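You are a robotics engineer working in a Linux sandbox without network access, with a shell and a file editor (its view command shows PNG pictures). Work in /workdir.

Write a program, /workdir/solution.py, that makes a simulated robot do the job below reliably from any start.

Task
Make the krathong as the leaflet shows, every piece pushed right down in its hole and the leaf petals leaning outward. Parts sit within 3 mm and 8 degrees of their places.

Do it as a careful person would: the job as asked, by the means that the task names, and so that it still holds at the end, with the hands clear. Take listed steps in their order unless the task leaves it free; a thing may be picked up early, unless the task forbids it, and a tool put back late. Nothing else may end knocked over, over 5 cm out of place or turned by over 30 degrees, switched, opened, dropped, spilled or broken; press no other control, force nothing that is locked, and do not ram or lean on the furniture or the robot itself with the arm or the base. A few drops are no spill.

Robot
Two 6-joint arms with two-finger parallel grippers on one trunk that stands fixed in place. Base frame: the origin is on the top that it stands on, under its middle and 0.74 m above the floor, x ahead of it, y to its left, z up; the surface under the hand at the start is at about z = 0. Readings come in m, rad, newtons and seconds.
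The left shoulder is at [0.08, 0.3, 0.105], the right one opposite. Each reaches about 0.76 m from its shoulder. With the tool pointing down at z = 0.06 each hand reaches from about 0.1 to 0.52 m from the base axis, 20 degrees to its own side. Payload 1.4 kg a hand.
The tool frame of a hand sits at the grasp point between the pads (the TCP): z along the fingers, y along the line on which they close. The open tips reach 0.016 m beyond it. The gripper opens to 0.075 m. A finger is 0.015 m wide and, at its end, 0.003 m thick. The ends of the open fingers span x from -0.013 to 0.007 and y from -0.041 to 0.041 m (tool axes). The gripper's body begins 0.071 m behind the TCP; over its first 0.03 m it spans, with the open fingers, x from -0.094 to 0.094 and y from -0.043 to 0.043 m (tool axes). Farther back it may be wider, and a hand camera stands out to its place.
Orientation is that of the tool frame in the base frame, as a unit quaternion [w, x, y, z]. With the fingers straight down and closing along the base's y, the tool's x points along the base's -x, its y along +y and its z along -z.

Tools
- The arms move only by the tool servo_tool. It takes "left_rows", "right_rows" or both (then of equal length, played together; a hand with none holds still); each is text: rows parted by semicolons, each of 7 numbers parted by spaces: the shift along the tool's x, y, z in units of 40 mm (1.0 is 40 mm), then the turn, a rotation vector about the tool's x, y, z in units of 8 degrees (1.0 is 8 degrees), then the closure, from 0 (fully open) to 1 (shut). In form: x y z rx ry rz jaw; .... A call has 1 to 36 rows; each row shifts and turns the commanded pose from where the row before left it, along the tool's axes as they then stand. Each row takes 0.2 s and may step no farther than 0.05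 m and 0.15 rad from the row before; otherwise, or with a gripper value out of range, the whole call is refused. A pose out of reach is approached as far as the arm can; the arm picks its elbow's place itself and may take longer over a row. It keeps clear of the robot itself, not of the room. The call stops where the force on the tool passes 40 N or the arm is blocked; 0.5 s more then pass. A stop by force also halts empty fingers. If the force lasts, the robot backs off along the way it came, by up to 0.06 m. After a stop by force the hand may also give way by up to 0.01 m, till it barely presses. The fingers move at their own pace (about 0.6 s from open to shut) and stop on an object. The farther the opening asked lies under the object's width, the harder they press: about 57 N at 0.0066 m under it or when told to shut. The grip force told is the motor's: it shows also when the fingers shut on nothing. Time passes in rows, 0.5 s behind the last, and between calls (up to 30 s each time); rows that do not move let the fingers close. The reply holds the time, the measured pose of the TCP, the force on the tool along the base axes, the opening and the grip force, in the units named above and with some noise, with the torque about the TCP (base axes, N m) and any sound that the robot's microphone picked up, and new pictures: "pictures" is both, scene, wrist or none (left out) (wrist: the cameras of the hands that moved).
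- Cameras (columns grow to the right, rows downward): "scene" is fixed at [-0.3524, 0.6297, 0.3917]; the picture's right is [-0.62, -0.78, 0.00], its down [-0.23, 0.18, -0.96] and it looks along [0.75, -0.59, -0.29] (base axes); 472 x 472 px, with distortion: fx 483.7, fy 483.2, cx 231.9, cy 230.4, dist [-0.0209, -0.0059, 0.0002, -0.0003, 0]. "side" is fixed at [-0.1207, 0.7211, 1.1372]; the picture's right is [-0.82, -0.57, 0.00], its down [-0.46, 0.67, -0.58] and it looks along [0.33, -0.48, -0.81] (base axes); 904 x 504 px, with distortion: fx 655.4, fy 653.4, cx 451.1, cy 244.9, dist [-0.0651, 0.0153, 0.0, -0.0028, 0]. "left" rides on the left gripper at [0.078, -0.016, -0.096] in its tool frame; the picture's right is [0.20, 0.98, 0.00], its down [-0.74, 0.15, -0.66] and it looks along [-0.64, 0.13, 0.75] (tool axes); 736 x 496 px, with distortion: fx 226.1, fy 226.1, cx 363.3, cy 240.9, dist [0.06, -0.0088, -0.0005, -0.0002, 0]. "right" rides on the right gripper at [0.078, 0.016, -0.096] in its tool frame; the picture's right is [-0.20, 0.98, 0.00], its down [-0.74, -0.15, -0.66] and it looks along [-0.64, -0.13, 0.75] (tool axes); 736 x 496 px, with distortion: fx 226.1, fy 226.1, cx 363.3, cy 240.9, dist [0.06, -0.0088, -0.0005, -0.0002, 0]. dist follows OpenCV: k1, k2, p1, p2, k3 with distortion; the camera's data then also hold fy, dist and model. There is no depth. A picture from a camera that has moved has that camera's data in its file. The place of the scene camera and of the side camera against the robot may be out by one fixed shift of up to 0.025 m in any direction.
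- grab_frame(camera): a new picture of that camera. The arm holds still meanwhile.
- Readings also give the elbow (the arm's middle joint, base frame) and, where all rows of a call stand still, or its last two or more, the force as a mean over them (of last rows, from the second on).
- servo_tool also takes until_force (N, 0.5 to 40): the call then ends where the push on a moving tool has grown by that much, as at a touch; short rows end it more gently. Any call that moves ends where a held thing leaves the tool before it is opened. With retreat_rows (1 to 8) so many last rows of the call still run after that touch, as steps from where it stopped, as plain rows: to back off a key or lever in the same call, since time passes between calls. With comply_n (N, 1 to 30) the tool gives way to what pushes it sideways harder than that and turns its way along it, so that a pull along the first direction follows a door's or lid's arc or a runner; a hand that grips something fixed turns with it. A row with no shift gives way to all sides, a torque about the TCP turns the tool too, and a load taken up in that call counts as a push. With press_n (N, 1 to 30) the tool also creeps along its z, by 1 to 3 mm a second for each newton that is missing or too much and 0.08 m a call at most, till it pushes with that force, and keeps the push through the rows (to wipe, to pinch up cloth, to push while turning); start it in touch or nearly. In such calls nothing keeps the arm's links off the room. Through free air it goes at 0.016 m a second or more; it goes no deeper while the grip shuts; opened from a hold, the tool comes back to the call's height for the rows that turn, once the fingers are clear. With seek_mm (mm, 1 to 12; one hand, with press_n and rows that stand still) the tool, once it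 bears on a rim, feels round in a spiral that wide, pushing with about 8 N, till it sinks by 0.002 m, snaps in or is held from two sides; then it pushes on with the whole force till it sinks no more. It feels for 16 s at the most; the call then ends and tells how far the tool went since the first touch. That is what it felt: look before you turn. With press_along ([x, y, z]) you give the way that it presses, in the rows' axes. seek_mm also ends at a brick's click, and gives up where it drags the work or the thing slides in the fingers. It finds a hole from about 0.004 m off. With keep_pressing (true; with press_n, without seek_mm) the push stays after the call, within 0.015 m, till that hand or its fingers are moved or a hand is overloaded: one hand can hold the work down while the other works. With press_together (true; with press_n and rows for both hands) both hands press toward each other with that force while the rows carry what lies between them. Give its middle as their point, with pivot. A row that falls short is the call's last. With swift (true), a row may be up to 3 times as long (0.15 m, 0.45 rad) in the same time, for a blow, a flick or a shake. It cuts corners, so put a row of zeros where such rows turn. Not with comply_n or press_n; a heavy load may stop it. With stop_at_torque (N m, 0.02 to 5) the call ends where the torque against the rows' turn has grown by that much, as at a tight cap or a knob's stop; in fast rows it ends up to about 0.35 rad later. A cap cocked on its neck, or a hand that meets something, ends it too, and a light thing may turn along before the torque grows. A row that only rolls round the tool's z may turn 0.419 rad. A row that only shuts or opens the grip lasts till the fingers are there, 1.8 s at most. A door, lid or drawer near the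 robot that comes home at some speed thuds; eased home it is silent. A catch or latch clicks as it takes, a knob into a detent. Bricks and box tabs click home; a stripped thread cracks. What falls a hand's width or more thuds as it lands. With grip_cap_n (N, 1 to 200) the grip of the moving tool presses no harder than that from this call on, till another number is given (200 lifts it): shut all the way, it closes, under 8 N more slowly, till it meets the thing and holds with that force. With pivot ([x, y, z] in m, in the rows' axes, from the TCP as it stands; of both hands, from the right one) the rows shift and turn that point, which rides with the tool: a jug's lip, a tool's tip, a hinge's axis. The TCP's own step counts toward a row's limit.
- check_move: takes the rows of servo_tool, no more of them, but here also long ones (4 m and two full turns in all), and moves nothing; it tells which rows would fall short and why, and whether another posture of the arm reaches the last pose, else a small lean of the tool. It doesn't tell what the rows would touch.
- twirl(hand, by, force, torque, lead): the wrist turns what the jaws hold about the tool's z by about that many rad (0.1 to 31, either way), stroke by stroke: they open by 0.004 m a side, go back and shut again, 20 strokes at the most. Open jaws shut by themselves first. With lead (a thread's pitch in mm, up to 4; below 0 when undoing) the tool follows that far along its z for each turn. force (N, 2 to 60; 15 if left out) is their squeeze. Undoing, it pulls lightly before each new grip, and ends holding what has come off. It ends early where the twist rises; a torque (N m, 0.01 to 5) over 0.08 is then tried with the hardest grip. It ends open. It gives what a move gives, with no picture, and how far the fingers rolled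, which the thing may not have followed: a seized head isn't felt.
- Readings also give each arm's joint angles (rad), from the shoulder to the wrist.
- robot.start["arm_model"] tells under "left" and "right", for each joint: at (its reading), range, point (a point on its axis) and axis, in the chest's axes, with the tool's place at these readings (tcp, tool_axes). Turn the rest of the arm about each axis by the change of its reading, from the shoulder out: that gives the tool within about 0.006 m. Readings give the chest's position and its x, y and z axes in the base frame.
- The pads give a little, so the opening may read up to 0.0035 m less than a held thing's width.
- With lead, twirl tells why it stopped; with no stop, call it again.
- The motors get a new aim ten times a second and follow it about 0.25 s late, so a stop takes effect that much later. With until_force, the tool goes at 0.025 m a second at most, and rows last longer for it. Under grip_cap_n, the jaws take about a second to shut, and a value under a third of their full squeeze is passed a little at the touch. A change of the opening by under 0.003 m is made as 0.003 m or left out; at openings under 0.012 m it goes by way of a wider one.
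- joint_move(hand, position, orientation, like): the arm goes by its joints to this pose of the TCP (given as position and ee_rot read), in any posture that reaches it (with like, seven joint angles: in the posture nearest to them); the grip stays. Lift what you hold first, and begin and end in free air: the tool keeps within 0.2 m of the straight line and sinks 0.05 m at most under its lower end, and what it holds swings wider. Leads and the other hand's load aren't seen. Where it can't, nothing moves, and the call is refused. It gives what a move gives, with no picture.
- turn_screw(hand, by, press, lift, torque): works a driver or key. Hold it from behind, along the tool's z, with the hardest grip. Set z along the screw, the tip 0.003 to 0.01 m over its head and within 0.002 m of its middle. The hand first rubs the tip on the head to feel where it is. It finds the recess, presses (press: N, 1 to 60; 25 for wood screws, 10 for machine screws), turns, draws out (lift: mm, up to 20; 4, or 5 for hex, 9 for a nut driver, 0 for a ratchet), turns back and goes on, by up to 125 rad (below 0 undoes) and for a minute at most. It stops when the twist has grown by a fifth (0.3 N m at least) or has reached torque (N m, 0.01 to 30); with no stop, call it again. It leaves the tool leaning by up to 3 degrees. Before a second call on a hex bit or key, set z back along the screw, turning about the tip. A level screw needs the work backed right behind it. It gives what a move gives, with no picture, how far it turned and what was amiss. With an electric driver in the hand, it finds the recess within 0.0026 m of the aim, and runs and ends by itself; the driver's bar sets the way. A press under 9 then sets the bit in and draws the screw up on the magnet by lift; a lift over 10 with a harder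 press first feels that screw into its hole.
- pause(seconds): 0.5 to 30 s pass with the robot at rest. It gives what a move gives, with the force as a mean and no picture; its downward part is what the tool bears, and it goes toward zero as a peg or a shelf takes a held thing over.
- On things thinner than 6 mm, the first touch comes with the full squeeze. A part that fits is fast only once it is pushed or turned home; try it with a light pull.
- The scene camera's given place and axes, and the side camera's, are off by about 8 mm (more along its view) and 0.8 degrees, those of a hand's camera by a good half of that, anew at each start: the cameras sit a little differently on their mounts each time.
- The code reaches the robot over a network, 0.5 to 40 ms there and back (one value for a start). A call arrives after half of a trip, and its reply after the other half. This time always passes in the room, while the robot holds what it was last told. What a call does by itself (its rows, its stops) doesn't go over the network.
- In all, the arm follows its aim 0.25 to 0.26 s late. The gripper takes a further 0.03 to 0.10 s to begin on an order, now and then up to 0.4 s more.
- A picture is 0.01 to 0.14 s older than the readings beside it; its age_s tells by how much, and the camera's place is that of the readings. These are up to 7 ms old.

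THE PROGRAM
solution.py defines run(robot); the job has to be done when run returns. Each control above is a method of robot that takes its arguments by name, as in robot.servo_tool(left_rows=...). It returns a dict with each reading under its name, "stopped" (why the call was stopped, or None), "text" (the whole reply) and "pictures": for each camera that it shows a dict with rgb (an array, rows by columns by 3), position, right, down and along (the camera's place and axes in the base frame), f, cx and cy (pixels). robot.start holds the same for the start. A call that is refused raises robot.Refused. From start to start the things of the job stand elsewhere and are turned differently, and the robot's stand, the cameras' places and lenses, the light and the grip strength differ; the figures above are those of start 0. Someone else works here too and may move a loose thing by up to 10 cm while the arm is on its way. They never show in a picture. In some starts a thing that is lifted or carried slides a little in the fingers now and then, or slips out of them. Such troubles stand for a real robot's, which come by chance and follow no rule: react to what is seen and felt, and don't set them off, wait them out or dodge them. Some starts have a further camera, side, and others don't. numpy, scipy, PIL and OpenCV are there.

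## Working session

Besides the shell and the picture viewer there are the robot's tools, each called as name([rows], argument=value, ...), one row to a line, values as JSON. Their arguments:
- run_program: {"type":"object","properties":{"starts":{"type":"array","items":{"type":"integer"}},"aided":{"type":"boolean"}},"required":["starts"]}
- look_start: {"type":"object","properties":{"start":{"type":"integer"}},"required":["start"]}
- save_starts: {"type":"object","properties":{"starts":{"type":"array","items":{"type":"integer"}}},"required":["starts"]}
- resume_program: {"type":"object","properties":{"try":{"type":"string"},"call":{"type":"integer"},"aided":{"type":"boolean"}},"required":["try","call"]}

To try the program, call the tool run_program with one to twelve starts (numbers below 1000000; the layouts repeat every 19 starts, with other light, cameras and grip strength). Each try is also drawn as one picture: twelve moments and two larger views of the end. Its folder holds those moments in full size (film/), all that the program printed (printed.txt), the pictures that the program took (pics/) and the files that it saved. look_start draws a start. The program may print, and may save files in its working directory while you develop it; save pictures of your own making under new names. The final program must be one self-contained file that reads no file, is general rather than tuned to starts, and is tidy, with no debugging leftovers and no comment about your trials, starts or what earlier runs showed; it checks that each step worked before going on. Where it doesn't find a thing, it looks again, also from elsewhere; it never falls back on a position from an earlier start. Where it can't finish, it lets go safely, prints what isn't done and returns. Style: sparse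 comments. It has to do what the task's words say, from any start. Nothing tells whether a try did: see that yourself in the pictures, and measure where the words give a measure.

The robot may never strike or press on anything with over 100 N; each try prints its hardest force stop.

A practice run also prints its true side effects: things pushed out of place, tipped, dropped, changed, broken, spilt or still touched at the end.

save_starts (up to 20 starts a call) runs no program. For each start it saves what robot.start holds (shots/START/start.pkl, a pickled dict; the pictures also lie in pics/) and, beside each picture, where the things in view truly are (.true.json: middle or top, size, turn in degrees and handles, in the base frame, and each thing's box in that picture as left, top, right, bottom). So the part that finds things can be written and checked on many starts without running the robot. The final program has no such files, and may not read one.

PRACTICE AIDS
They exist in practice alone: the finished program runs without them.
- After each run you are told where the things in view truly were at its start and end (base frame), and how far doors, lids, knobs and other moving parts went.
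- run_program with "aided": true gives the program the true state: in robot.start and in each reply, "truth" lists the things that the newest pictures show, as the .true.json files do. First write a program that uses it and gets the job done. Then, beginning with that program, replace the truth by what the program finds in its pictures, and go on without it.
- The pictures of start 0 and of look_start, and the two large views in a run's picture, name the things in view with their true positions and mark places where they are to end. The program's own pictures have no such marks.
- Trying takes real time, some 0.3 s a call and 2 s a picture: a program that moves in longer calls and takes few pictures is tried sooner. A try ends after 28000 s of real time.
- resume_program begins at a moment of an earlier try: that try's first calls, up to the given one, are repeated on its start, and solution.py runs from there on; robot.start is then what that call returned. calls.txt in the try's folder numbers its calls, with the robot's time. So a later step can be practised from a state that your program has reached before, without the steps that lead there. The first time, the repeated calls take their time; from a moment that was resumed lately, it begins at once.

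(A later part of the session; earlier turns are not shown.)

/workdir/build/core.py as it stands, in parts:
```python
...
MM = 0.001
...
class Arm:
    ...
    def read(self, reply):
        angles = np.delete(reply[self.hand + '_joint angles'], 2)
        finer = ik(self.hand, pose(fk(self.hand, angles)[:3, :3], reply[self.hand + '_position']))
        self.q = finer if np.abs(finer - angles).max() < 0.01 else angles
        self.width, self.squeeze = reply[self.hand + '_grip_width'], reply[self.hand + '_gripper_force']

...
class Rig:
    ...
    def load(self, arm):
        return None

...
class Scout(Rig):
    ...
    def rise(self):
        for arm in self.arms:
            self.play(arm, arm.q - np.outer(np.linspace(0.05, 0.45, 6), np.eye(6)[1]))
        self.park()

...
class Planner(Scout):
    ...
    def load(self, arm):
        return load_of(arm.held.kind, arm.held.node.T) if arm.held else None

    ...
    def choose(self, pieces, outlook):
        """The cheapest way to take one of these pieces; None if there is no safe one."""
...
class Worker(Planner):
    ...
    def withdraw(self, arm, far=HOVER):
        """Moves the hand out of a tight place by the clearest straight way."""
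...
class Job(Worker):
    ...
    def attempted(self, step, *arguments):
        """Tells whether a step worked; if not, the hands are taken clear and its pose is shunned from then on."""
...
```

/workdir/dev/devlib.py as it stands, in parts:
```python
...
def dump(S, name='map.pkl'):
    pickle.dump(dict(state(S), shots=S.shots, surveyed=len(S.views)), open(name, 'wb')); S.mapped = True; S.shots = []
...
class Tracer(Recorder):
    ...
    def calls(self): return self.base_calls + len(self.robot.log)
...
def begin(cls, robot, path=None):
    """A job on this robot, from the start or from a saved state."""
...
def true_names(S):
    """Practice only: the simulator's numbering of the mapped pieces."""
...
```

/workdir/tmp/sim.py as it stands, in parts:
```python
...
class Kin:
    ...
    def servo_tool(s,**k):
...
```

```bash
cd /workdir && head -c 5000 runs/042_start9/printed.txt; echo; cat dev/creep.py
```

```text
1.2 ['27.5/0.1@0.7>27.5/0.0@1.1', '36.5/0.0@0.7>36.5/0.0@1.1', '37.0/0.2@0.7>37.0/0.1@1.1']
1.45 ['26.8/0.0@0.7>26.8/0.1@1.2', '33.4/0.2@1.2>33.4/0.0@1.2', '34.3/0.0@1.2>34.3/0.0@1.2']
1.55 ['27.1/0.0@0.7>27.1/0.0@1.2', '36.1/0.1@0.7>36.1/0.0@1.2', '37.0/0.1@0.8>37.0/0.1@1.1']
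1.7 ['27.1/0.0@0.8>27.1/0.0@1.1', '36.1/0.1@0.8>36.1/0.1@1.1', '37.0/0.0@0.7>37.0/0.1@1.1']
1.95 ['24.0/0.1@1.2>24.0/0.0@1.1', '33.0/0.0@1.2>33.0/0.0@1.1', '34.1/0.1@1.2>34.1/0.2@1.2']
2.05 ['24.0/0.1@1.2>24.0/0.1@1.2', '33.0/0.0@1.2>33.0/0.2@1.2', '34.1/0.0@1.2>34.1/0.1@1.2']
2.4 ['24.0/0.0@1.2>24.0/0.1@1.2', '33.0/0.0@1.3>33.0/0.0@1.1', '34.1/0.0@1.3>34.1/0.1@1.1']
2.6 ['24.2/0.1@0.8>24.2/0.1@1.1', '33.0/0.0@0.8>33.0/0.1@1.1', '34.1/0.1@1.2>34.1/0.1@1.1']
more 1.02
amaranth
  26 26.2/0.0@0.8>26.2/0.0 26.2/0.1@1.3>26.2/0.1
  25 25.1/0.0@1.2>25.1/0.1 25.1/0.1@0.7>25.1/0.1
  24 24.2/0.6@0.7>24.2/0.8 24.2/0.7@1.2>24.2/0.0 24.2/0.3@1.2>24.2/0.7 24.2/0.1@1.2>24.2/0.5 24.2/0.1@1.2>24.2/0.1
  23 23.3/1.0@1.2>23.3/0.9 23.5/0.8@0.8>23.5/1.1 23.5/0.3@1.3>23.5/0.5 25.5/0.0@0.8>25.5/0.1 25.5/0.0@0.8>25.5/0.0
  22 20.5/3.5@0.8>22.9/0.9 22.0/2.0@0.7>22.0/1.9 22.4/1.5@0.7>22.4/1.2 22.7/0.7@0.7>22.7/1.4 24.6/0.1@0.7>24.6/0.1
  21 21.3/1.9@0.9>21.3/2.4 21.6/0.0@1.4>21.6/0.0 23.5/0.1@0.7>23.5/0.1 23.5/0.1@0.7>23.5/0.0 23.5/0.1@0.8>23.5/0.0
amaranth
  26 28.6/0.0@0.7>28.6/0.1 28.6/0.0@0.7>28.6/0.1
  25 27.7/0.1@0.7>27.7/0.1 27.7/0.2@0.7>27.7/0.1
  24 24.4/0.2@1.3>24.4/0.2 26.4/0.1@0.8>26.4/0.0 26.4/0.0@0.8>26.4/0.0 26.4/0.0@0.8>26.4/0.0 26.4/0.0@0.7>26.4/0.0
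  23 23.5/1.0@0.7>23.5/1.0 23.5/0.9@0.7>23.5/1.5 25.5/0.0@0.7>25.5/0.0 25.5/0.1@0.7>25.5/0.0 23.3/1.0@1.2>23.3/0.7
  22 22.7/1.2@1.2>22.7/1.5 22.0/1.6@0.9>22.0/2.2 22.4/1.3@1.2>22.4/2.0 22.7/1.2@0.8>22.7/1.6 22.0/1.8@1.0>22.0/1.7
  call 241 right stopped in row 1 (right hand): the held thing left the tool; the commanded pose is now the [ 0.18  0.34  1.74  0.83  1.45 -0.71] [-1.  0.  1.]
  call 244 right stopped in row 1 (right hand): the held thing left the tool; the commanded pose is now the [ 0.18  0.34  1.74  0.83  1.45 -0.71] [-1. -0. -0.]
  21 21.6/2.8@0.9!>21.6/2.2 21.3/2.8@0.9!>21.3/2.7 22.0/0.2@1.5>22.0/0.1 20.9/0.0@1.3>20.9/0.1 20.9/0.1@0.8>20.9/0.0
marigold
  37 37.0/0.1@1.2>37.0/0.0 37.0/0.3@1.2>37.0/0.4
  36 36.1/0.1@1.2>36.1/0.4 36.1/0.3@1.3>36.1/0.1
  35 35.2/0.5@0.8>35.2/0.9 35.2/0.9@1.3>35.2/0.6 35.4/0.4@0.8>35.4/0.6 35.6/0.2@0.8>35.6/1.2 37.6/0.0@0.8>37.6/0.0
  34 35.4/0.6@1.4>35.4/0.9 34.5/0.8@1.2>34.5/0.7 33.9/1.2@0.9>33.9/1.1 34.1/1.2@0.9>34.1/0.9 34.3/1.3@1.2>34.3/0.9
  call 321 right stopped in row 1 (right hand): the held thing left the tool; the commanded pose is now the [-0.47 -0.12  2.2   1.04  1.81  1.55] [ 1. -1.  0.]
  call 327 right stopped in row 1 (right hand): the held thing left the tool; the commanded pose is now the [-0.47 -0.12  2.2   1.04  1.81  1.55] [-0. -2.  0.]
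  33 32.8/1.8@0.9>32.8/2.6 33.0/1.6@1.0>33.0/1.3 33.4/1.0@0.9!>33.4/2.2 33.0/1.3@0.9>33.0/1.8 33.4/1.4@0.9!>33.4/1.2
  32 33.2/0.0@1.2>33.4/0.7 32.6/0.1@1.3>32.6/0.3 34.5/0.0@0.8>34.5/0.1 34.5/0.0@0.8>34.5/0.1 34.5/0.1@0.8>34.5/0.0
marigold
  37 39.6/0.1@0.7>39.6/0.0 39.6/0.0@0.7>39.6/0.2
  36 38.7/0.0@0.8>38.7/0.0 38.7/0.0@0.8>38.7/0.1
  35 35.2/0.2@1.3>35.2/0.2 35.4/0.6@0.8>35.4/0.1 35.4/0.7@1.3>35.4/0.8 35.6/0.1@1.3>35.6/0.2 37.6/0.0@0.7>37.6/0.0
  call 398 right stopped in row 1 (right hand): the held thing left the tool; the commanded pose is now the [ 0.12 -0.19  2.28  0.84  1.55 -0.17] [-1. -0.  0.]
  34 33.9/1.9@0.9>33.9/1.4 34.1/1.0@0.9>34.1/1.4 34.3/1.1@1.2>34.3/0.9 34.3/0.7@0.9!>34.3/1.3 34.1/1.2@1.2>34.1/0.9
  33 33.7/0.1@1.4>33.9/0.7 35.9/0.0@0.7>35.9/0.1 35.9/0.1@0.7>35.9/0.1 35.9/0.1@0.7>35.9/0.1 35.9/0.1@0.8>35.9/0.1
  call 425 right stopped in row 1 (right hand): the held thing left the tool; the commanded pose is now the [ 0.12 -0.19  2.28  0.84  1.55 -0.17] [-0.  0. -0.]
  32 32.1/1.2@1.3>32.1/1.4 32.3/1.5@0.8>32.3/1.6 32.6/1.4@1.0!>32.6/0.5 34.5/0.1@0.8>34.5/0.1 34.5/0.1@0.8>34.5/0.1

from devlib import *
from core import *
import glob
class Dev(Tracer, Job):
    def raw(self, arm, widths, **k):
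        r = self.robot.servo_tool(**{arm.hand + '_rows': ';'.join('0 0 0 0 0 0 %.5f' % (1 - w / 75) for w in widths)}, **k)
        arm.read(r); arm.asked = widths[-1] * MM; dt = r['time_s'] - getattr(self, 't', 0); self.t = r['time_s']
        return '%.1f/%.1f@%.1f%s' % (arm.width * 1e3, arm.squeeze, dt, '!' if r['stopped'] else '')
    def close(self, arm, piece):
        W = {'marigold': 36, 'amaranth': 25}[piece.kind]; print(piece.kind)
        for n in range(W + 1, W - 5, -1):
            out = []
            for k in range(2 if n > W - 1 else 5):
                self.raw(arm, [n + 7, n + 3]); out.append(self.raw(arm, [n + self.more]) + '>' + self.raw(arm, [n + self.more] * 2).split('@')[0])
            print(' ', n, ' '.join(out))
        self.raw(arm, [W + 10]); return False
def run(robot):
    S = begin(Dev, robot, '/workdir/runs/036_start9/map.pkl'); arm = S.right; S.rise()
    for d in (1.2, 1.45, 1.55, 1.7, 1.95, 2.05, 2.4, 2.6):
        out = []
        for a in (27, 36, 37):
            S.raw(arm, [a + 5, a]); out.append(S.raw(arm, [a - d]) + '>' + S.raw(arm, [a - d] * 3))
        print(d, out)
        if d > 1.5 and not hasattr(S, 'more') and arm.width < 34.5 * MM: S.more = 3 - d - .03
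    print('more', getattr(S, 'more', None))
    if not hasattr(S, 'more'): return
    for kind in ('amaranth', 'marigold'):
        outlook = S.outlook(kind)
        for piece in [p for p in S.loose if p.kind == kind and p.sure][:2]:
            plan = S.choose([piece], outlook)
            if plan and plan.risk < 3:
                with contextlib.suppress(Setback): S.pick(plan)
                S.withdraw(plan.arm); piece.quality = .9
```

```bash
cd /workdir && cat dev/closings.py tmp/z1.py dev/devlib.py dev/full.py; ls runs | tail -22
```

```text
from devlib import *
from core import *
class Dev(Tracer, Job):
    rec = []
    def close(self, arm, piece):
        kind = piece.kind; rng = np.random.default_rng(len(self.rec) + int(time.time()) % 1000); h = arm.hand
        for n in range(14):
            w0 = {'marigold': rng.uniform(42, 47), 'amaranth': rng.uniform(31.5, 36), 'petal': rng.uniform(51, 57)}[kind] * MM
            cap = {'marigold': rng.choice([1, 2]), 'amaranth': 1, 'petal': rng.choice([2, 3])}[kind]
            self.grip(arm, w0 + 4 * MM, grip_cap_n=200); self.grip(arm, w0); row = [arm.width]; n0 = len(self.robot.log)
            self.grip(arm, 0, grip_cap_n=int(cap))
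            if arm.squeeze > cap + 1: arm.read(self.robot.pause(seconds=0.5))
            self.grip(arm, arm.width - arm.squeeze / JAW_STIFFNESS + 1.4 * MM)
            self.grip(arm, arm.asked); self.grip(arm, arm.asked)
            L = self.robot.log[n0 - 1:]
            self.rec.append((kind, id(piece), w0, cap, [(c[0][0], c[2][h + '_grip_width'], c[2][h + '_gripper_force'], c[2]['time_s']) for c in L]))
        pickle.dump(self.rec, open('closings.pkl', 'wb'))
        return False
def run(robot):
    S = begin(Dev, robot); S.look_around(); S.mapped = True
    for kind in ('marigold', 'amaranth', 'petal'):
        outlook = S.outlook(kind)
        for piece in [p for p in S.loose if p.kind == kind and p.sure and (S.in_hole(p) or kind == 'petal')][:3]:
            plan = S.choose([piece], outlook)
            if plan and plan.risk < 3:
                S.attempted(S.pick, plan); piece.quality = .9; S.failed = []
    pickle.dump(S.robot.log, open('calls.pkl', 'wb')); print(len(S.rec), 'closings')
import pickle,glob,sys,numpy as np
for d in sorted(glob.glob('/workdir/runs/%s_start*/closings.pkl'%sys.argv[1])):
    R=pickle.load(open(d,'rb'));last=None
    for kind,pid,w0,cap,L in R:
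        if kind not in sys.argv[2:]: continue
        if pid!=last: print('\n',d[14:25],kind);last=pid
        print('  %.1f c%d'%(L[0][1]*1e3,cap),' '.join('%s%.1f/%.1f'%(c[0].replace('s',''),c[1]*1e3,c[2]) for c in L[1:]),'t%.1f'%(L[1][3]-L[0][3]))
"""Practice-only helpers: plain dumps of what the program saw."""
import pickle, time, traceback, cv2, numpy as np
import core as C
np.set_printoptions(precision=2, suppress=True, linewidth=170)
def png(rgb): return cv2.imencode('.png', np.ascontiguousarray(rgb), [cv2.IMWRITE_PNG_COMPRESSION, 1])[1]
def plain_start(start):
    s = dict(start); s['pictures'] = {h: dict(start['pictures'][h]) for h in ('left', 'right')}
    return s
class Recorder:
    """Mixin: notes every picture with both arms' readings."""
    def look(self, arm, *a):
        view = super().look(arm, *a)
        view.note = dict(hand=arm.hand, q={a.hand: a.q for a in self.arms}, width={a.hand: a.width for a in self.arms})
        if not getattr(self, 'mapped', False): self.__dict__.setdefault('shots', []).append(dict(view.note, png=png(view.rgb)))
        return view
def state(S):
    """The map as plain data."""
    return dict(start=plain_start(S.robot.start), error={a.hand: a.error for a in S.arms}, gains={a.hand: a.gains for a in S.arms},
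                mount={a.hand: a.given_mount for a in S.arms},
                base=S.base.T if S.base else None, racks=[r.T for r in S.racks], backdrop=[(b.shape.points, b.T) for b in S.backdrop],
                loose=[(p.kind, p.T, p.quality, p.upright) for p in S.loose], seated={k: (p.kind, p.node.T) for k, p in S.seated.items()},
                held={a.hand: a.held and (a.held.kind, a.held.node.T) for a in S.arms},
                q={a.hand: a.q for a in S.arms}, aim={a.hand: a.aim for a in S.arms}, asked={a.hand: a.asked for a in S.arms},
                extra={k: getattr(S, k) for k in getattr(S, 'KEEP', ())}, lag={a.hand: (a.drift, a.lead) for a in S.arms})
def set_state(S, d):
    for a in S.arms:
        a.error, a.gains, a.given_mount = d['error'][a.hand], d['gains'][a.hand], d['mount'][a.hand]
        a.q, a.aim, a.asked = d['q'][a.hand], d['aim'][a.hand], d['asked'][a.hand]
        if d['lag'][a.hand] is not None: a.drift, a.lead = d['lag'][a.hand]
    S.base = C.Holder(C.base_shape(tuple(sorted(d['seated']))), C.HOLES, d['base']); S.unseen = []
    S.racks = [C.Holder(C.rack_shape(s), C.rack_holes(s), T) for s, T in zip(C.SIDE, d['racks'])]
    S.backdrop = [C.Thing(C.Shape([C.Solid(P)]), T) for P, T in d['backdrop']]; S.loose = []; S.backdrop[0] = C.post(d['backdrop'][0][0][:, 1].min())
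    for kind, T, quality, upright in d['loose']:
        S.loose.append(C.Piece(kind, T)); S.loose[-1].quality, S.loose[-1].upright = quality, upright
    for k, (kind, T) in d['seated'].items():
        S.seated[k] = C.Piece(kind, T); S.seated[k].node.parent = S.base.node
    for p in S.loose: p.node.cover = np.diag(np.repeat([5e-4, .02], 3) ** 2)
    for k, v in d['extra'].items(): setattr(S, k, v)
def dump(S, name='map.pkl'):
    pickle.dump(dict(state(S), shots=S.shots, surveyed=len(S.views)), open(name, 'wb')); S.mapped = True; S.shots = []
def replay(S, s):
    for a in S.arms: a.q, a.width = s['q'][a.hand], s['width'][a.hand]
    a = getattr(S, s['hand']); o = S.other(a)
    return C.View(a, cv2.imdecode(s['png'], 1), a.blockers(3) + o.blockers())
def restore(path, cls=None, views=True):
    d = pickle.load(open(path, 'rb'))
    class R: start = d['start']
    S = (cls or C.Scout)(R()); set_state(S, d); S.shots = d['shots']
    if views:
        V = [replay(S, s) for s in d['shots']]; S.views, S.later = V[:d['surveyed']], V[d['surveyed']:]
    for a in S.arms: a.q, a.width = d['q'][a.hand], d['asked'][a.hand]
    return S
class Logged:
    """Wraps the robot: keeps every reply, prints the stops."""
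    def __init__(self, robot):
        self.robot, self.start, self.Refused, self.log = robot, robot.start, robot.Refused, []
    def __getattr__(self, name):
        def call(**k):
            r = getattr(self.robot, name)(**k)
            self.log.append((name, k, {a: b for a, b in r.items() if a not in ('pictures', 'text')}))
            why = r.get('stopped') or next((v for a, v in r.items() if 'out of reach' in a), None)
            if name == 'joint_move': print('  call', len(self.log), 'joint_move', k['hand'])
            if why and name == 'servo_tool':
                h = 'left' if 'left_rows' in k else 'right'
                print('  call', len(self.log), h, str(why)[:90], np.delete(r[h + '_joint angles'], 2), np.round(r[h + '_ft_force']))
            return r
        return call
def crop(view, things, t, half=.05, n=240, gamma=.7, others=None):
    Cm = view.camera(); d = np.asarray(t) - Cm[:3, 3]; R = C.frame(d, np.cross(d, C.EZ + [1e-3, 0, 0])); g = np.linspace(-half, half, n); X_, Y_ = np.meshgrid(g, g)
    W = np.asarray(t) + X_[..., None] * R[:, 0] + Y_[..., None] * R[:, 1]
    im = cv2.remap(np.ascontiguousarray((view.rgb * view.arm.gains)[..., ::-1]).astype(np.float32), view.pixel(W).astype(np.float32), None, cv2.INTER_CUBIC)
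    im = (255 * (im.clip(0, 255) / 255.) ** gamma).astype(np.uint8); ff = C.norm(d) * (n - 1) / 2 / half
    for tg in things:
        m = C.match(view, tg, others or things, 2)
        if m is None: continue
        p = (C.apply(tg.T, m.P) - Cm[:3, 3]) @ R; uv = p[:, :2] / p[:, 2:] * ff + (n - 1) / 2
        for u, w, e in zip(uv, m.weight, m.miss):
            if np.abs(u).max() < 3000: cv2.circle(im, (int(round(u[0] * 16)), int(round(u[1] * 16))), 12, (255, 255, 0) if w > .3 and abs(e) < 1.2 else (0, 0, 255), -1, cv2.LINE_AA, 4)
    return im
def six(T): x = C.untwist(T); return '[%.1f %.1f %.1f|%.1f %.1f %.1f]' % (*x[:3] * 1e3, *np.degrees(x[3:]))
class Tracer(Recorder):
    """Mixin: a log of the steps in log.txt, crops of every fit in fits/, and a state to resume from at each step."""
    base_calls = 0
    def calls(self): return self.base_calls + len(self.robot.log)
    def say(self, *a):
        with open('log.txt', 'a') as f: print('%d' % self.calls(), *a, file=f)
    def checkpoint(self, what):
        import os; os.makedirs('states', exist_ok=True)
        if self.robot.log and self.robot.log[-1][0] != 'servo_tool': self.grip(self.left, self.left.asked)
        pickle.dump(dict(state(self), calls=self.calls()), open('states/%04d.pkl' % self.calls(), 'wb')); self.say('==', what, '(%.0f s)' % (time.time() - self.t0))
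    quiet = False
    def fix(self, arms, pieces, holders=()):
        before = [p.node.T for p in pieces]; seen = super().fix(arms, pieces, holders)
        seen.drawn = [*holders, *(self.seated.values() if self.base in holders else ()), *pieces]
        if pieces and not self.quiet: self.note(seen, pieces[0], before[0])
        return seen
    def gone(self, matches, holder):
        out = super().gone(matches, holder); a = C.agreement(matches, holder, ['dark', 'light']); self.share = 'sh%.2f/%d' % a
        if holder is self.base and self.seated:
            b = np.array([C.agreement(matches, p, ['green', 'yellow']) for p in self.seated.values()]); self.share += ',%.2f/%d' % (b[:, 0] @ b[:, 1] / max(b[:, 1].sum(), 1), b[:, 1].sum())
        if out: self.say('  gone', self.holders().index(holder), self.share)
        return out
    share = ''
    def note(self, seen, p, before):
        import os; os.makedirs('fits', exist_ok=True)
        at = C.apply(p.T, [0, 0, .015 if p.kind != 'incense' else .03])
        for v in seen.views:
            im = crop(v, seen.drawn, at, .055 if p.kind == 'petal' else .045, others=seen.others); cv2.putText(im, '%d%s q%.2f' % (self.calls(), v.arm.hand[0], p.quality), (2, 12), 0, .45, (255, 255, 255))
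            cv2.imwrite('fits/%04d%s.jpg' % (self.calls(), v.arm.hand[0]), im, [cv2.IMWRITE_JPEG_QUALITY, 92])
        k = getattr(self, 'target', None); holder = [a for a in self.arms if a.held is p]
        self.say('  fix', p.kind[:3], 'q%.2f' % p.quality, 'moved', six(C.inv(before) @ p.node.T), 'dr', *['%.1f' % (1e3 * C.norm(v.node.T[:3, 3] - v.node.prior[:3, 3])) for v in seen.views],
                 *(['hole', '%.1f|%.1f' % tuple(np.multiply(C.off_place(p.kind, C.inv(self.hole(k)) @ p.T), [1e3, 1 / C.DEG])), 'tip', np.round(1e3 * C.apply(C.inv(self.hole(k)) @ p.T, C.TIP), 1), 's%.2f' % (1e3 * C.tip_doubt(p)[0])] if k is not None else []),
                 *['w%.1f f%.1f l%d' % (a.width * 1e3, a.squeeze, C.lean(p.node.T) / C.DEG) for a in holder], self.share); self.share = ''
    def pick(self, plan):
        self.checkpoint('pick %s %s tilt %d by %s  lean %d risk %.1f cost %.1f' % (plan.piece.kind, plan.piece.centre.round(3), np.degrees(np.arccos(plan.piece.T[2, 2].clip(-1, 1))), plan.arm.hand,
                        C.lean(C.inv(plan.G)) / C.DEG, plan.risk, plan.cost))
        return super().pick(plan)
    def close(self, arm, *a):
        n = len(self.robot.log); ok = super().close(arm, *a)
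        self.say('  closed', a[0].kind, ok, *['%s%.1f/%.1f' % (c[0][0], c[2][arm.hand + '_grip_width'] * 1e3, c[2][arm.hand + '_gripper_force']) for c in self.robot.log[n:]]); return ok
    def attempted(self, step, *a):
        def wrapped(*a):
            try: return step(*a)
            except C.Setback as why:
                tb = traceback.extract_tb(why.__traceback__); self.say('!! SETBACK', why, '<', ' '.join(f.name for f in tb[1:] if 'devlib' not in f.filename)); raise
            except Exception:
                self.say('!!!! BUG', traceback.format_exc()[-600:].replace('\n', ' | ')); raise C.Setback('bug')
        import io, contextlib
        with contextlib.redirect_stdout(io.StringIO()) as out: ok = super().attempted(wrapped, *a)
        for line in out.getvalue().split('\n'):
            if line.startswith('  call'): self.say(line)
        return ok
    def look_closer(self, spot, *a, **k):
        super().look_closer(spot, *a, **k); self.say('  closer', spot.round(3), a, [(p.kind[:3], '%.2f' % p.quality, int(np.degrees(np.arccos(p.T[2, 2].clip(-1, 1))))) for p in self.loose if C.norm((p.centre - spot)[:2]) < .13])
    def look_again(self, *a):
        self.checkpoint('look again'); super().look_again(*a); self.say('  missing', {k: self.missing(k) for k in C.COUNTS})
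    def seat(self, piece, k):
        super().seat(piece, k); self.say('++ SEATED', k, piece.kind)
    def suspects(self, views, holes, unseen):
        out = super().suspects(views, holes, unseen)
        for k in holes:
            p = self.seated[k]; m = [x for x in (C.match(v, p, self.things(), 1.5) for v in views) if x]
            self.say('  fix-seated' if k not in out else '  suspect', k, 'q%.2f n%d' % (C.quality(m, p), C.agreement(m, p)[1]), six(C.inv(C.HOLES[k][1]) @ p.node.T))
        return out
    def inspect(self, holes):
        if holes: self.checkpoint('inspect %s' % (holes if len(holes) < 5 else len(holes)))
        return super().inspect(holes)
    def shove(self, plan):
        self.checkpoint('shove %s by %s to %s cost %.1f' % (plan.piece.centre.round(3), plan.arm.hand, plan.end[:2, 3].round(3), plan.cost)); return super().shove(plan)
    def trace_base(self, views):
        T = self.base.T; super().trace_base(views); self.say('  base moved', six(C.inv(T) @ self.base.T))
    def set_in(self, arm, k, *a):
        self.checkpoint('set %s in %d by %s lean %d' % (arm.held.kind, k, arm.hand, C.lean(arm.held.node.T) / C.DEG)); self.target = k
        try: return super().set_in(arm, k, *a)
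        finally: self.target = None
    def upright(self, arm, plan):
        self.checkpoint('upright %s by %s lean %d swing %d cost %.1f at %s' % (arm.held.kind, arm.hand, C.lean(arm.held.node.T) / C.DEG, plan.swing / C.DEG, plan.cost, arm.tool(plan.q)[:3, 3].round(2)))
        super().upright(arm, plan); T = arm.held.node.T; self.say('  lean now %d hold %.1f' % (C.lean(T) / C.DEG, 1e3 * C.in_pads(C.apply(T, C.GRIPS[arm.held.kind].line)).max()))
    def lay_down(self, arm, *a):
        self.checkpoint('lay down %s by %s' % (arm.held.kind, arm.hand)); return super().lay_down(arm, *a)
    def check_hold(self, arm, *a, **k):
        before = arm.held.node.T; self.quiet = True
        try: seen = super().check_hold(arm, *a, **k)
        finally: self.quiet = False
        self.note(seen, arm.held, before); return seen
def begin(cls, robot, path=None):
    """A job on this robot, from the start or from a saved state."""
    if not path:
        S = cls(Logged(robot))
    else:
        d = pickle.load(open(path, 'rb')); now = robot.start; L = Logged(robot); L.start = d['start']; S = cls(L); set_state(S, d)
        S.base_calls = d.get('calls', 0)
        for a in S.arms:
            a.read(now); h = d['held'][a.hand]
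            if now['time_s'] < .5: a.aim, a.asked, a.drift, a.lead, S.base_calls = a.q, C.OPEN, np.eye(4), np.zeros(3), 0
            if h:
                a.held = C.Piece(h[0], h[1]); g = C.GRIPS[h[0]]; a.held.quality = .6
                a.held.shape = C.piece_shape(h[0], round(min(a.width / g.width, 1), 2) if h[0] not in C.STICKS else 1.); a.held.node.cover = np.diag(np.repeat([1e-3, .04], 3) ** 2)
    S.t0 = time.time(); S.mapped = bool(path); return S
def true_names(S):
    """Practice only: the simulator's numbering of the mapped pieces."""
    import sys; sys.path.insert(0, '/workdir/tmp'); from truth import start_truth
    soft = [p for p in S.loose if p.kind not in C.STICKS]; P = np.array([p.centre for p in soft])
    n = min(range(19), key=lambda n: C.cdist(P, [t['centre'] for t in start_truth(n)]).min(1).mean()); T = start_truth(n); names = {}
    for p in soft:
        same = [t for t in T if p.kind in t['name']]; k = C.cdist([p.centre], [t['centre'] for t in same]).argmin()
        names[p] = '%s%d@%s' % (p.kind, k + 1, np.round(same[k]['centre'][:2], 2))
    return n, names
from devlib import *
from core import *
class Dev(Tracer, Job):
    def look_around(self):
        super().look_around(); self.checkpoint('mapped %s' % {k: self.missing(k) for k in COUNTS}); dump(self)
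def run(robot):
    S = begin(Dev, robot)
    try: S.make()
    except Exception: traceback.print_exc()
    S.checkpoint('end'); pickle.dump(S.robot.log, open('calls.pkl', 'wb'))
035_start2
035_start4
035_start9
036_start0
036_start1
036_start10
036_start14
036_start16
036_start3
036_start5
036_start9
037_start3
038_start2
039_start2
040_start12
040_start2
040_start4
040_start7
041_start9
042_start9
sim1
sim9
```

```bash
cd /workdir && python3 - <<'E'
import pickle,glob,numpy as np
rows={}
for d in sorted(glob.glob('runs/040_start*/closings.pkl')):
    for kind,pid,w0,cap,L in pickle.load(open(d,'rb')):
        rows.setdefault(kind,[]).append((L[0][1]*1e3,cap,L[1][1]*1e3,L[1][2],L[1][3]-L[0][3],min(c[1] for c in L[1:])*1e3,L[-1][1]*1e3,L[-1][2],d[10:16]))
for kind in ('amaranth','marigold'):
    print(kind)
    for r in sorted(rows[kind]): print('%.1f c%d -> %.1f/%.1f t%.1f min %.1f end %.1f/%.1f %s'%r)
E
```

```text
amaranthTraceback (most recent call last):
  File "<stdin>", line 8, in <module>
KeyError: 'amaranth'
```

```bash
cd /workdir && ls runs/0{38,39,40,41}_*/ | head -60; python3 - <<'E'
import pickle,glob,numpy as np
rows={}
for d in sorted(glob.glob('runs/0*_start*/closings.pkl')):
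    for kind,pid,w0,cap,L in pickle.load(open(d,'rb')):
        rows.setdefault(kind,[]).append((L[0][1]*1e3,cap,L[1][1]*1e3,L[1][2],L[1][3]-L[0][3],min(c[1] for c in L[1:])*1e3,L[-1][1]*1e3,L[-1][2],d[5:16]))
for kind in ('amaranth','marigold'):
    print(kind)
    for r in sorted(rows.get(kind,[])): print('%.1f c%d -> %.1f/%.1f t%.1f min %.1f end %.1f/%.1f %s'%r)
E
```

```text
runs/038_start2/:
film
film.png
pics
printed.txt
solution.py

runs/039_start2/:
calls.txt
film
film.png
guard.pkl
pics
printed.txt
solution.py

runs/040_start12/:
calls.pkl
calls.txt
closings.pkl
film
film.png
fits
log.txt
pics
printed.txt
solution.py
states

runs/040_start2/:
calls.pkl
calls.txt
closings.pkl
film
film.png
fits
log.txt
pics
printed.txt
solution.py
states

runs/040_start4/:
calls.pkl
calls.txt
closings.pkl
film
film.png
fits
log.txt
pics
printed.txt
solution.py
states

runs/040_start7/:
calls.pkl
calls.txt
closings.pkl
film
amaranth
marigold
41.8 c2 -> 32.8/4.0 t1.2 min 32.6 end 32.6/3.3 040_start12
42.1 c2 -> 35.1/8.0 t1.0 min 32.9 end 32.9/1.9 040_start12
42.6 c2 -> 32.5/4.3 t1.2 min 32.3 end 32.3/3.2 040_start7/
42.7 c1 -> 35.6/0.4 t1.2 min 35.6 end 36.9/0.5 040_start12
42.8 c2 -> 32.5/7.9 t2.0 min 28.5 end 29.5/4.8 040_start7/
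42.8 c2 -> 33.7/8.0 t1.1 min 32.6 end 32.6/2.6 040_start12
43.3 c1 -> 33.6/1.5 t1.3 min 33.6 end 33.6/1.4 040_start7/
43.3 c2 -> 33.1/4.0 t1.1 min 32.9 end 32.9/2.6 040_start7/
43.5 c1 -> 33.6/1.2 t1.3 min 33.6 end 33.8/0.5 040_start7/
43.5 c2 -> 31.6/9.3 t1.3 min 30.4 end 30.4/3.9 040_start7/
43.6 c1 -> 34.0/6.4 t1.1 min 33.1 end 33.1/2.4 040_start12
43.7 c2 -> 31.3/7.8 t1.4 min 30.4 end 30.4/3.5 040_start7/
43.9 c1 -> 35.1/1.2 t1.3 min 34.9 end 34.9/1.0 040_start12
43.9 c2 -> 34.6/1.5 t1.3 min 34.6 end 34.6/1.6 040_start12
44.3 c2 -> 34.6/1.3 t1.4 min 34.6 end 34.6/0.9 040_start12
44.5 c2 -> 33.0/2.0 t1.3 min 33.0 end 33.0/0.8 040_start7/
44.5 c2 -> 34.7/1.2 t1.4 min 34.7 end 34.7/1.5 040_start12
44.8 c2 -> 32.8/4.4 t1.6 min 30.2 end 30.8/1.2 040_start12
45.1 c1 -> 31.9/2.6 t1.3 min 31.6 end 31.6/2.5 040_start7/
45.1 c2 -> 30.7/6.6 t1.5 min 30.1 end 30.1/3.7 040_start7/
45.5 c1 -> 35.6/0.8 t1.4 min 35.6 end 35.6/0.7 040_start12
45.7 c1 -> 33.0/1.1 t1.5 min 33.0 end 33.0/1.3 040_start7/
46.0 c1 -> 33.1/1.4 t1.5 min 33.1 end 33.1/1.7 040_start7/
46.0 c2 -> 32.9/3.1 t1.3 min 32.5 end 32.5/3.0 040_start7/
46.1 c2 -> 33.5/6.0 t1.3 min 32.8 end 32.8/2.5 040_start12
46.4 c1 -> 33.8/6.7 t1.7 min 32.2 end 32.2/3.1 040_start12
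46.9 c2 -> 31.0/5.1 t1.5 min 30.7 end 30.7/3.2 040_start7/
47.0 c2 -> 34.4/1.0 t1.5 min 34.4 end 34.4/1.9 040_start12
```

```bash
cd /workdir && ls runs/041_start9; head -c 4500 runs/041_start9/printed.txt; echo; grep -h "closed amaranth" runs/03[56]_start*/log.txt | cut -c1-110 | head -60
```

```text
calls.txt
film
film.png
pics
printed.txt
solution.py
Traceback (most recent call last):
  File "solution.py", line 19, in run
    S = begin(Dev, robot, '/workdir/runs/036_start9/map.pkl'); arm = S.right; S.rise()
                                                                              ~~~~~~^^
  File "/workdir/build/v31025739/core.py", line 1462, in rise
    self.play(arm, arm.q - np.outer(np.linspace(0.05, 0.45, 6), np.eye(6)[1]))
    ~~~~~~~~~^^^^^^^^^^^^^^^^^^^^^^^^^^^^^^^^^^^^^^^^^^^^^^^^^^^^^^^^^^^^^^^^^
  File "/workdir/build/v31025739/core.py", line 855, in play
    raise Setback(trouble)
core.Setback: row 1, 2, 3, 4, 5, 6 (row 1: joint 4 at its end (1 is at the shoulder); short by 0.02 m and 0.07 rad; no clear posture reaches the last pose from here; it does with the tool turned by [0.175, -0.192, -0.035] rad about the base axes)

210   closed amaranth True s20.3/6.6 p20.0/5.4 s20.0/5.8
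247   closed amaranth True s22.2/1.4 p22.2/1.9 s22.2/1.5
284   closed amaranth True s22.2/10.1 p21.0/2.5 s21.0/3.7
622   closed amaranth True s23.2/0.9 p23.2/1.5 s23.2/1.5
1038   closed amaranth True s20.2/2.4 p20.2/2.3 s20.0/2.4
304   closed amaranth True s23.5/0.9 p23.5/0.6 s23.5/0.5 s23.5/1.1 p23.5/1.2 s23.5/1.4
342   closed amaranth True s22.8/0.7 p22.8/1.8 s22.8/1.5
383   closed amaranth True s23.0/1.3 p23.0/2.0 s23.0/1.0
228   closed amaranth True s22.4/1.8 p22.4/1.9 s22.4/2.3
270   closed amaranth True s22.4/10.4 p21.3/4.2 s21.3/3.3
328   closed amaranth True s21.7/7.5 p21.0/4.3 s21.0/3.8
274   closed amaranth True s21.7/9.9 p20.6/3.9 s20.6/3.6
343   closed amaranth True s23.6/0.5 p23.6/1.1 s23.6/0.9
311   closed amaranth True s23.5/0.9 p23.5/0.9 s23.5/0.4 s23.5/1.5 p23.5/1.5 s23.5/1.5
359   closed amaranth True s23.5/0.9 p23.8/1.0 s23.8/1.4
409   closed amaranth True s22.8/2.0 p22.8/2.0 s22.8/2.5
234   closed amaranth True s23.5/1.0 p23.5/0.8 s23.5/0.8
284   closed amaranth True s22.7/0.6 p22.7/1.1 s22.7/1.1
334   closed amaranth True s23.0/0.6 p23.0/1.2 s23.0/0.6 s23.0/1.0 p23.0/1.4 s23.0/1.4
228   closed amaranth True s23.0/1.2 p23.0/1.3 s23.0/0.9
268   closed amaranth True s23.1/1.2 p23.1/1.0 s23.1/1.3
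326   closed amaranth True s24.3/0.4 p19.9/5.4 s19.9/6.1
220   closed amaranth True s20.2/6.1 p20.1/4.8 s20.1/4.8
268   closed amaranth True s23.1/1.4 p23.1/1.2 s23.1/1.3
328   closed amaranth True s24.3/1.6 p24.3/0.8 s24.3/0.8
452   closed amaranth True s22.8/7.7 p20.7/3.6 s20.7/3.6
503   closed amaranth True s23.7/1.0 p23.7/0.5 s23.7/0.1 s23.7/0.7 p23.7/1.1 s23.7/0.3 s23.7/0.6 p23.7/0.6 s23
574   closed amaranth True s24.2/0.3 p18.9/0.6 s22.3/0.8 s22.3/1.4 p22.3/1.2 s22.3/1.4
281   closed amaranth True s23.1/0.2 p23.1/0.4 s23.1/0.5 s23.1/1.1 p23.1/0.7 s23.1/1.1 s23.1/1.0 p23.1/1.0 s23
326   closed amaranth True s23.1/1.4 p23.1/0.8 s23.1/0.4 s23.1/0.6 p23.1/0.8 s23.1/0.8
380   closed amaranth True s23.4/0.8 p23.4/0.6 s23.4/0.2 s23.4/0.6 p23.4/0.6 s23.4/0.8 s23.4/0.8 p23.4/1.0 s23
563   closed amaranth True s21.9/7.7 p20.9/3.9 s20.9/3.4
644   closed amaranth True s23.2/0.6 p23.2/0.7 s23.2/0.6 s23.2/1.2 p23.2/1.1 s23.2/0.3 s23.2/0.7 p23.2/1.3 s23
706   closed amaranth True s23.5/1.5 p23.5/0.9 s23.5/1.3
381   closed amaranth True s24.2/0.6 p19.6/18.6 s17.6/0.0
415   closed amaranth True s22.9/0.8 p22.9/1.6 s22.9/1.2
453   closed amaranth True s20.0/6.0 p18.9/2.5 s19.4/4.6
513   closed amaranth True s23.5/0.4 p23.5/0.9 s23.5/0.7 s23.5/0.3 p23.5/0.6 s23.5/1.2 s23.5/0.6 p23.5/1.0 s23
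618   closed amaranth True s21.8/1.2 p21.8/1.7 s21.8/2.0
```

```bash
cd /workdir && cat tmp/y1.py; python3 - <<'E'
import pickle,glob,numpy as np
out=[]
for d in sorted(glob.glob('runs/03[56]_start*/calls.pkl')):
    L=pickle.load(open(d,'rb'))
    for i,(n,k,r) in enumerate(L):
        if n=='servo_tool' and k.get('grip_cap_n')==1:
            h='left' if 'left_rows' in k else 'right'
            j=i-1
            while h+'_grip_width' not in L[j][2]: j-=1
            p=L[j][2]; w0=p[h+'_grip_width']*1e3
            if w0<27: continue
            out.append((w0,r['time_s']-p['time_s'],' '.join('%.1f/%.1f'%(c[2][h+'_grip_width']*1e3,c[2][h+'_gripper_force']) for c in L[i:i+3]),d[5:16]))
for o in sorted(out): print('%.1f t%.1f %s %s'%o)
E
```

```text
import pickle,glob,re,sys,numpy as np
rows=[]
for d in sorted(glob.glob('/workdir/runs/03[56]_start*')):
    try: L=pickle.load(open(d+'/calls.pkl','rb'))
    except Exception: continue
    for i,(n,k,r) in enumerate(L):
        if n=='servo_tool' and k.get('grip_cap_n',200)<8:
            h='left' if 'left_rows' in k else 'right'
            j=i-1
            while 'time_s' not in L[j][2] or h+'_grip_width' not in L[j][2]: j-=1
            if L[i-1][0]=='servo_tool' and L[i-2][0]=='pause' : continue
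            w0=L[j][2][h+'_grip_width']*1e3; t0=L[j][2]['time_s']
            s=' '.join('%.1f/%.1f(%.1f)'%(x[2][h+'_grip_width']*1e3,x[2][h+'_gripper_force'],x[2]['time_s']-y[2]['time_s']) for x,y in zip(L[i:i+3],[L[j]]+L[i:i+2]) if h+'_grip_width' in x[2] and 'time_s' in y[2])
            rows.append((k['grip_cap_n'],r['time_s']-t0,'%s %4d w0 %.0f %s'%(d[-11:].replace('_start','s').lstrip('/s'),i+1,w0,s)))
for c in (1,2,3):
    print('cap',c)
    for _,_,s in sorted(r for r in rows if r[0]==c)[::1 if c<3 else 4]: print(' ',s)
30.2 t1.9 20.2/2.4 20.2/2.3 20.0/2.4 035_start12
32.5 t1.3 22.7/0.6 22.7/1.1 22.7/1.1 036_start1/
32.6 t1.3 22.9/0.8 22.9/1.6 22.9/1.2 036_start9/
32.7 t1.3 23.1/0.2 23.1/0.4 23.1/0.5 036_start3/
32.7 t1.4 23.7/1.0 23.7/0.5 23.7/0.1 036_start16
32.9 t1.1 22.8/7.7 20.7/3.6 20.7/3.6 036_start16
32.9 t1.2 24.2/0.3 18.9/0.6 22.3/0.8 036_start16
32.9 t1.3 23.2/0.6 23.2/0.7 23.2/0.6 036_start5/
32.9 t1.3 23.0/1.3 23.0/2.0 23.0/1.0 035_start17
33.0 t1.3 23.0/0.6 23.0/1.2 23.0/0.6 036_start1/
33.0 t1.3 23.1/1.4 23.1/0.8 23.1/0.4 036_start3/
33.0 t1.3 24.2/0.6 19.6/18.6 17.6/0.0 036_start9/
33.0 t1.4 23.1/1.4 23.1/1.2 23.1/1.3 036_start14
33.0 t1.9 20.0/6.0 18.9/2.5 19.4/4.6 036_start9/
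33.1 t1.4 23.5/1.5 23.5/0.9 23.5/1.3 036_start5/
33.2 t1.3 24.3/1.6 24.3/0.8 24.3/0.8 036_start14
33.2 t1.9 20.2/6.1 20.1/4.8 20.1/4.8 036_start14
33.3 t1.3 23.4/0.8 23.4/0.6 23.4/0.2 036_start3/
33.4 t1.2 21.9/7.7 20.9/3.9 20.9/3.4 036_start5/
33.4 t1.4 23.5/0.4 23.5/0.9 23.5/0.7 036_start9/
33.4 t1.5 21.8/1.2 21.8/1.7 21.8/2.0 036_start9/
33.5 t1.3 23.5/1.0 23.5/0.8 23.5/0.8 036_start1/
37.1 t1.5 21.7/7.5 21.0/4.3 21.0/3.8 035_start2/
37.1 t1.6 22.4/1.8 22.4/1.9 22.4/2.3 035_start2/
37.4 t1.5 22.4/10.4 21.3/4.2 21.3/3.3 035_start2/
37.4 t1.6 22.8/0.7 22.8/1.8 22.8/1.5 035_start17
39.1 t2.0 23.2/0.9 23.2/1.5 23.2/1.5 035_start12
39.8 t1.7 21.7/9.9 20.6/3.9 20.6/3.6 035_start4/
40.0 t2.2 20.3/6.6 20.0/5.4 20.0/5.8 035_start1/
40.3 t1.7 22.2/10.1 21.0/2.5 21.0/3.7 035_start1/
41.0 t1.7 22.2/1.4 22.2/1.9 22.2/1.5 035_start1/
41.3 t2.0 23.5/0.9 23.5/0.6 23.5/0.5 035_start17
41.5 t1.9 23.6/0.5 23.6/1.1 23.6/0.9 035_start4/
```

```bash
cd /workdir && cat >> dev/devlib.py <<'E'
def saved_map(robot, pattern='/workdir/runs/0*_start*/map.pkl'):
    """The newest map saved for this very start."""
    import glob
    for p in sorted(glob.glob(pattern))[::-1]:
        try: s = pickle.load(open(p, 'rb'))['start']
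        except Exception: continue
        a, b = s['pictures']['left'], robot.start['pictures']['left']
        if abs(a['f'] - b['f']) < 1e-6 and abs(a['cx'] - b['cx']) < 1e-6 and p.split('/')[-2][:3] >= '035': return p
E
cat > dev/light.py <<'E'
from devlib import *
from core import *
class Dev(Tracer, Job):
    rec = []; count = 0
    def raw(self, arm, widths, **k):
        r = self.robot.servo_tool(**{arm.hand + '_rows': ';'.join('0 0 0 0 0 0 %.5f' % (1 - w / 75) for w in widths)}, **k)
        arm.read(r); arm.asked = widths[-1] * MM; dt = r['time_s'] - getattr(self, 't', 0); self.t = r['time_s']
        return (widths[-1], arm.width * 1e3, arm.squeeze, dt, bool(r['stopped']))
    def close(self, arm, piece):
        W = {'marigold': 36, 'amaranth': 25}[piece.kind]; L = []
        def probe(n): return [self.raw(arm, [n + 5]), self.raw(arm, [n + .42]), self.raw(arm, [n + .42] * 2)]
        for n in range(W + 1, W - 5, -1):
            L.append(probe(n))
            if L[-1][1][2] + L[-1][2][2] > 1.5: break
        for m, count in ((n, 35), (n - 1, 25)):
            for k in range(count): L.append(probe(m))
        self.rec.append((piece.kind, piece.centre, L)); pickle.dump(self.rec, open('light.pkl', 'wb'))
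        self.raw(arm, [W + 10]); return False
def run(robot):
    S = begin(Dev, robot, saved_map(robot)); S.rise()
    for kind in ('amaranth', 'marigold'):
        outlook = S.outlook(kind)
        for piece in [p for p in S.loose if p.kind == kind and p.sure][:3 if kind == 'amaranth' else 1]:
            plan = S.choose([piece], outlook)
            if plan and plan.risk < 3:
                S.attempted(S.pick, plan); piece.quality = .9; S.failed = []
                with contextlib.suppress(Setback): S.withdraw(plan.arm)
    print(true_names(S)[1].values())
E
grep -n "def rise" -A12 prog/g_scout.py; ./mk.sh dev/light.py; ls runs/0*/map.pkl | tr '\n' ' '
```

```text
44:    def rise(self):
45-        for arm in self.arms:
46-            self.play(arm, arm.q - np.outer(np.linspace(0.05, 0.45, 6), np.eye(6)[1]))
47-        self.park()
48-
49-    def recalibrate(self):
50-        calibrate(self.arms, self.sightings)
51-        for view in self.views:
52-            view.renew()
53-
54-    def balance(self, view, T):
55-        """Sets the camera's gains so that the base's top has its known colour."""
56-        P = apply(T, np.vstack([ring(r * MM, n=30) for r in range(12, 72, 5)]))
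v31032124
runs/000_start0/map.pkl runs/000_start1/map.pkl runs/000_start10/map.pkl runs/000_start13/map.pkl runs/000_start14/map.pkl runs/000_start15/map.pkl runs/000_start2/map.pkl runs/000_start3/map.pkl runs/000_start5/map.pkl runs/000_start7/map.pkl runs/020_start16/map.pkl runs/020_start4/map.pkl runs/021_start11/map.pkl runs/021_start12/map.pkl runs/021_start17/map.pkl runs/021_start18/map.pkl runs/021_start6/map.pkl runs/021_start8/map.pkl runs/021_start9/map.pkl runs/026_start0/map.pkl runs/026_start1/map.pkl runs/026_start2/map.pkl runs/026_start5/map.pkl runs/035_start1/map.pkl runs/035_start12/map.pkl runs/035_start17/map.pkl runs/035_start2/map.pkl runs/035_start4/map.pkl runs/036_start0/map.pkl runs/036_start1/map.pkl runs/036_start10/map.pkl runs/036_start14/map.pkl runs/036_start16/map.pkl runs/036_start3/map.pkl runs/036_start5/map.pkl runs/036_start9/map.pkl 
```

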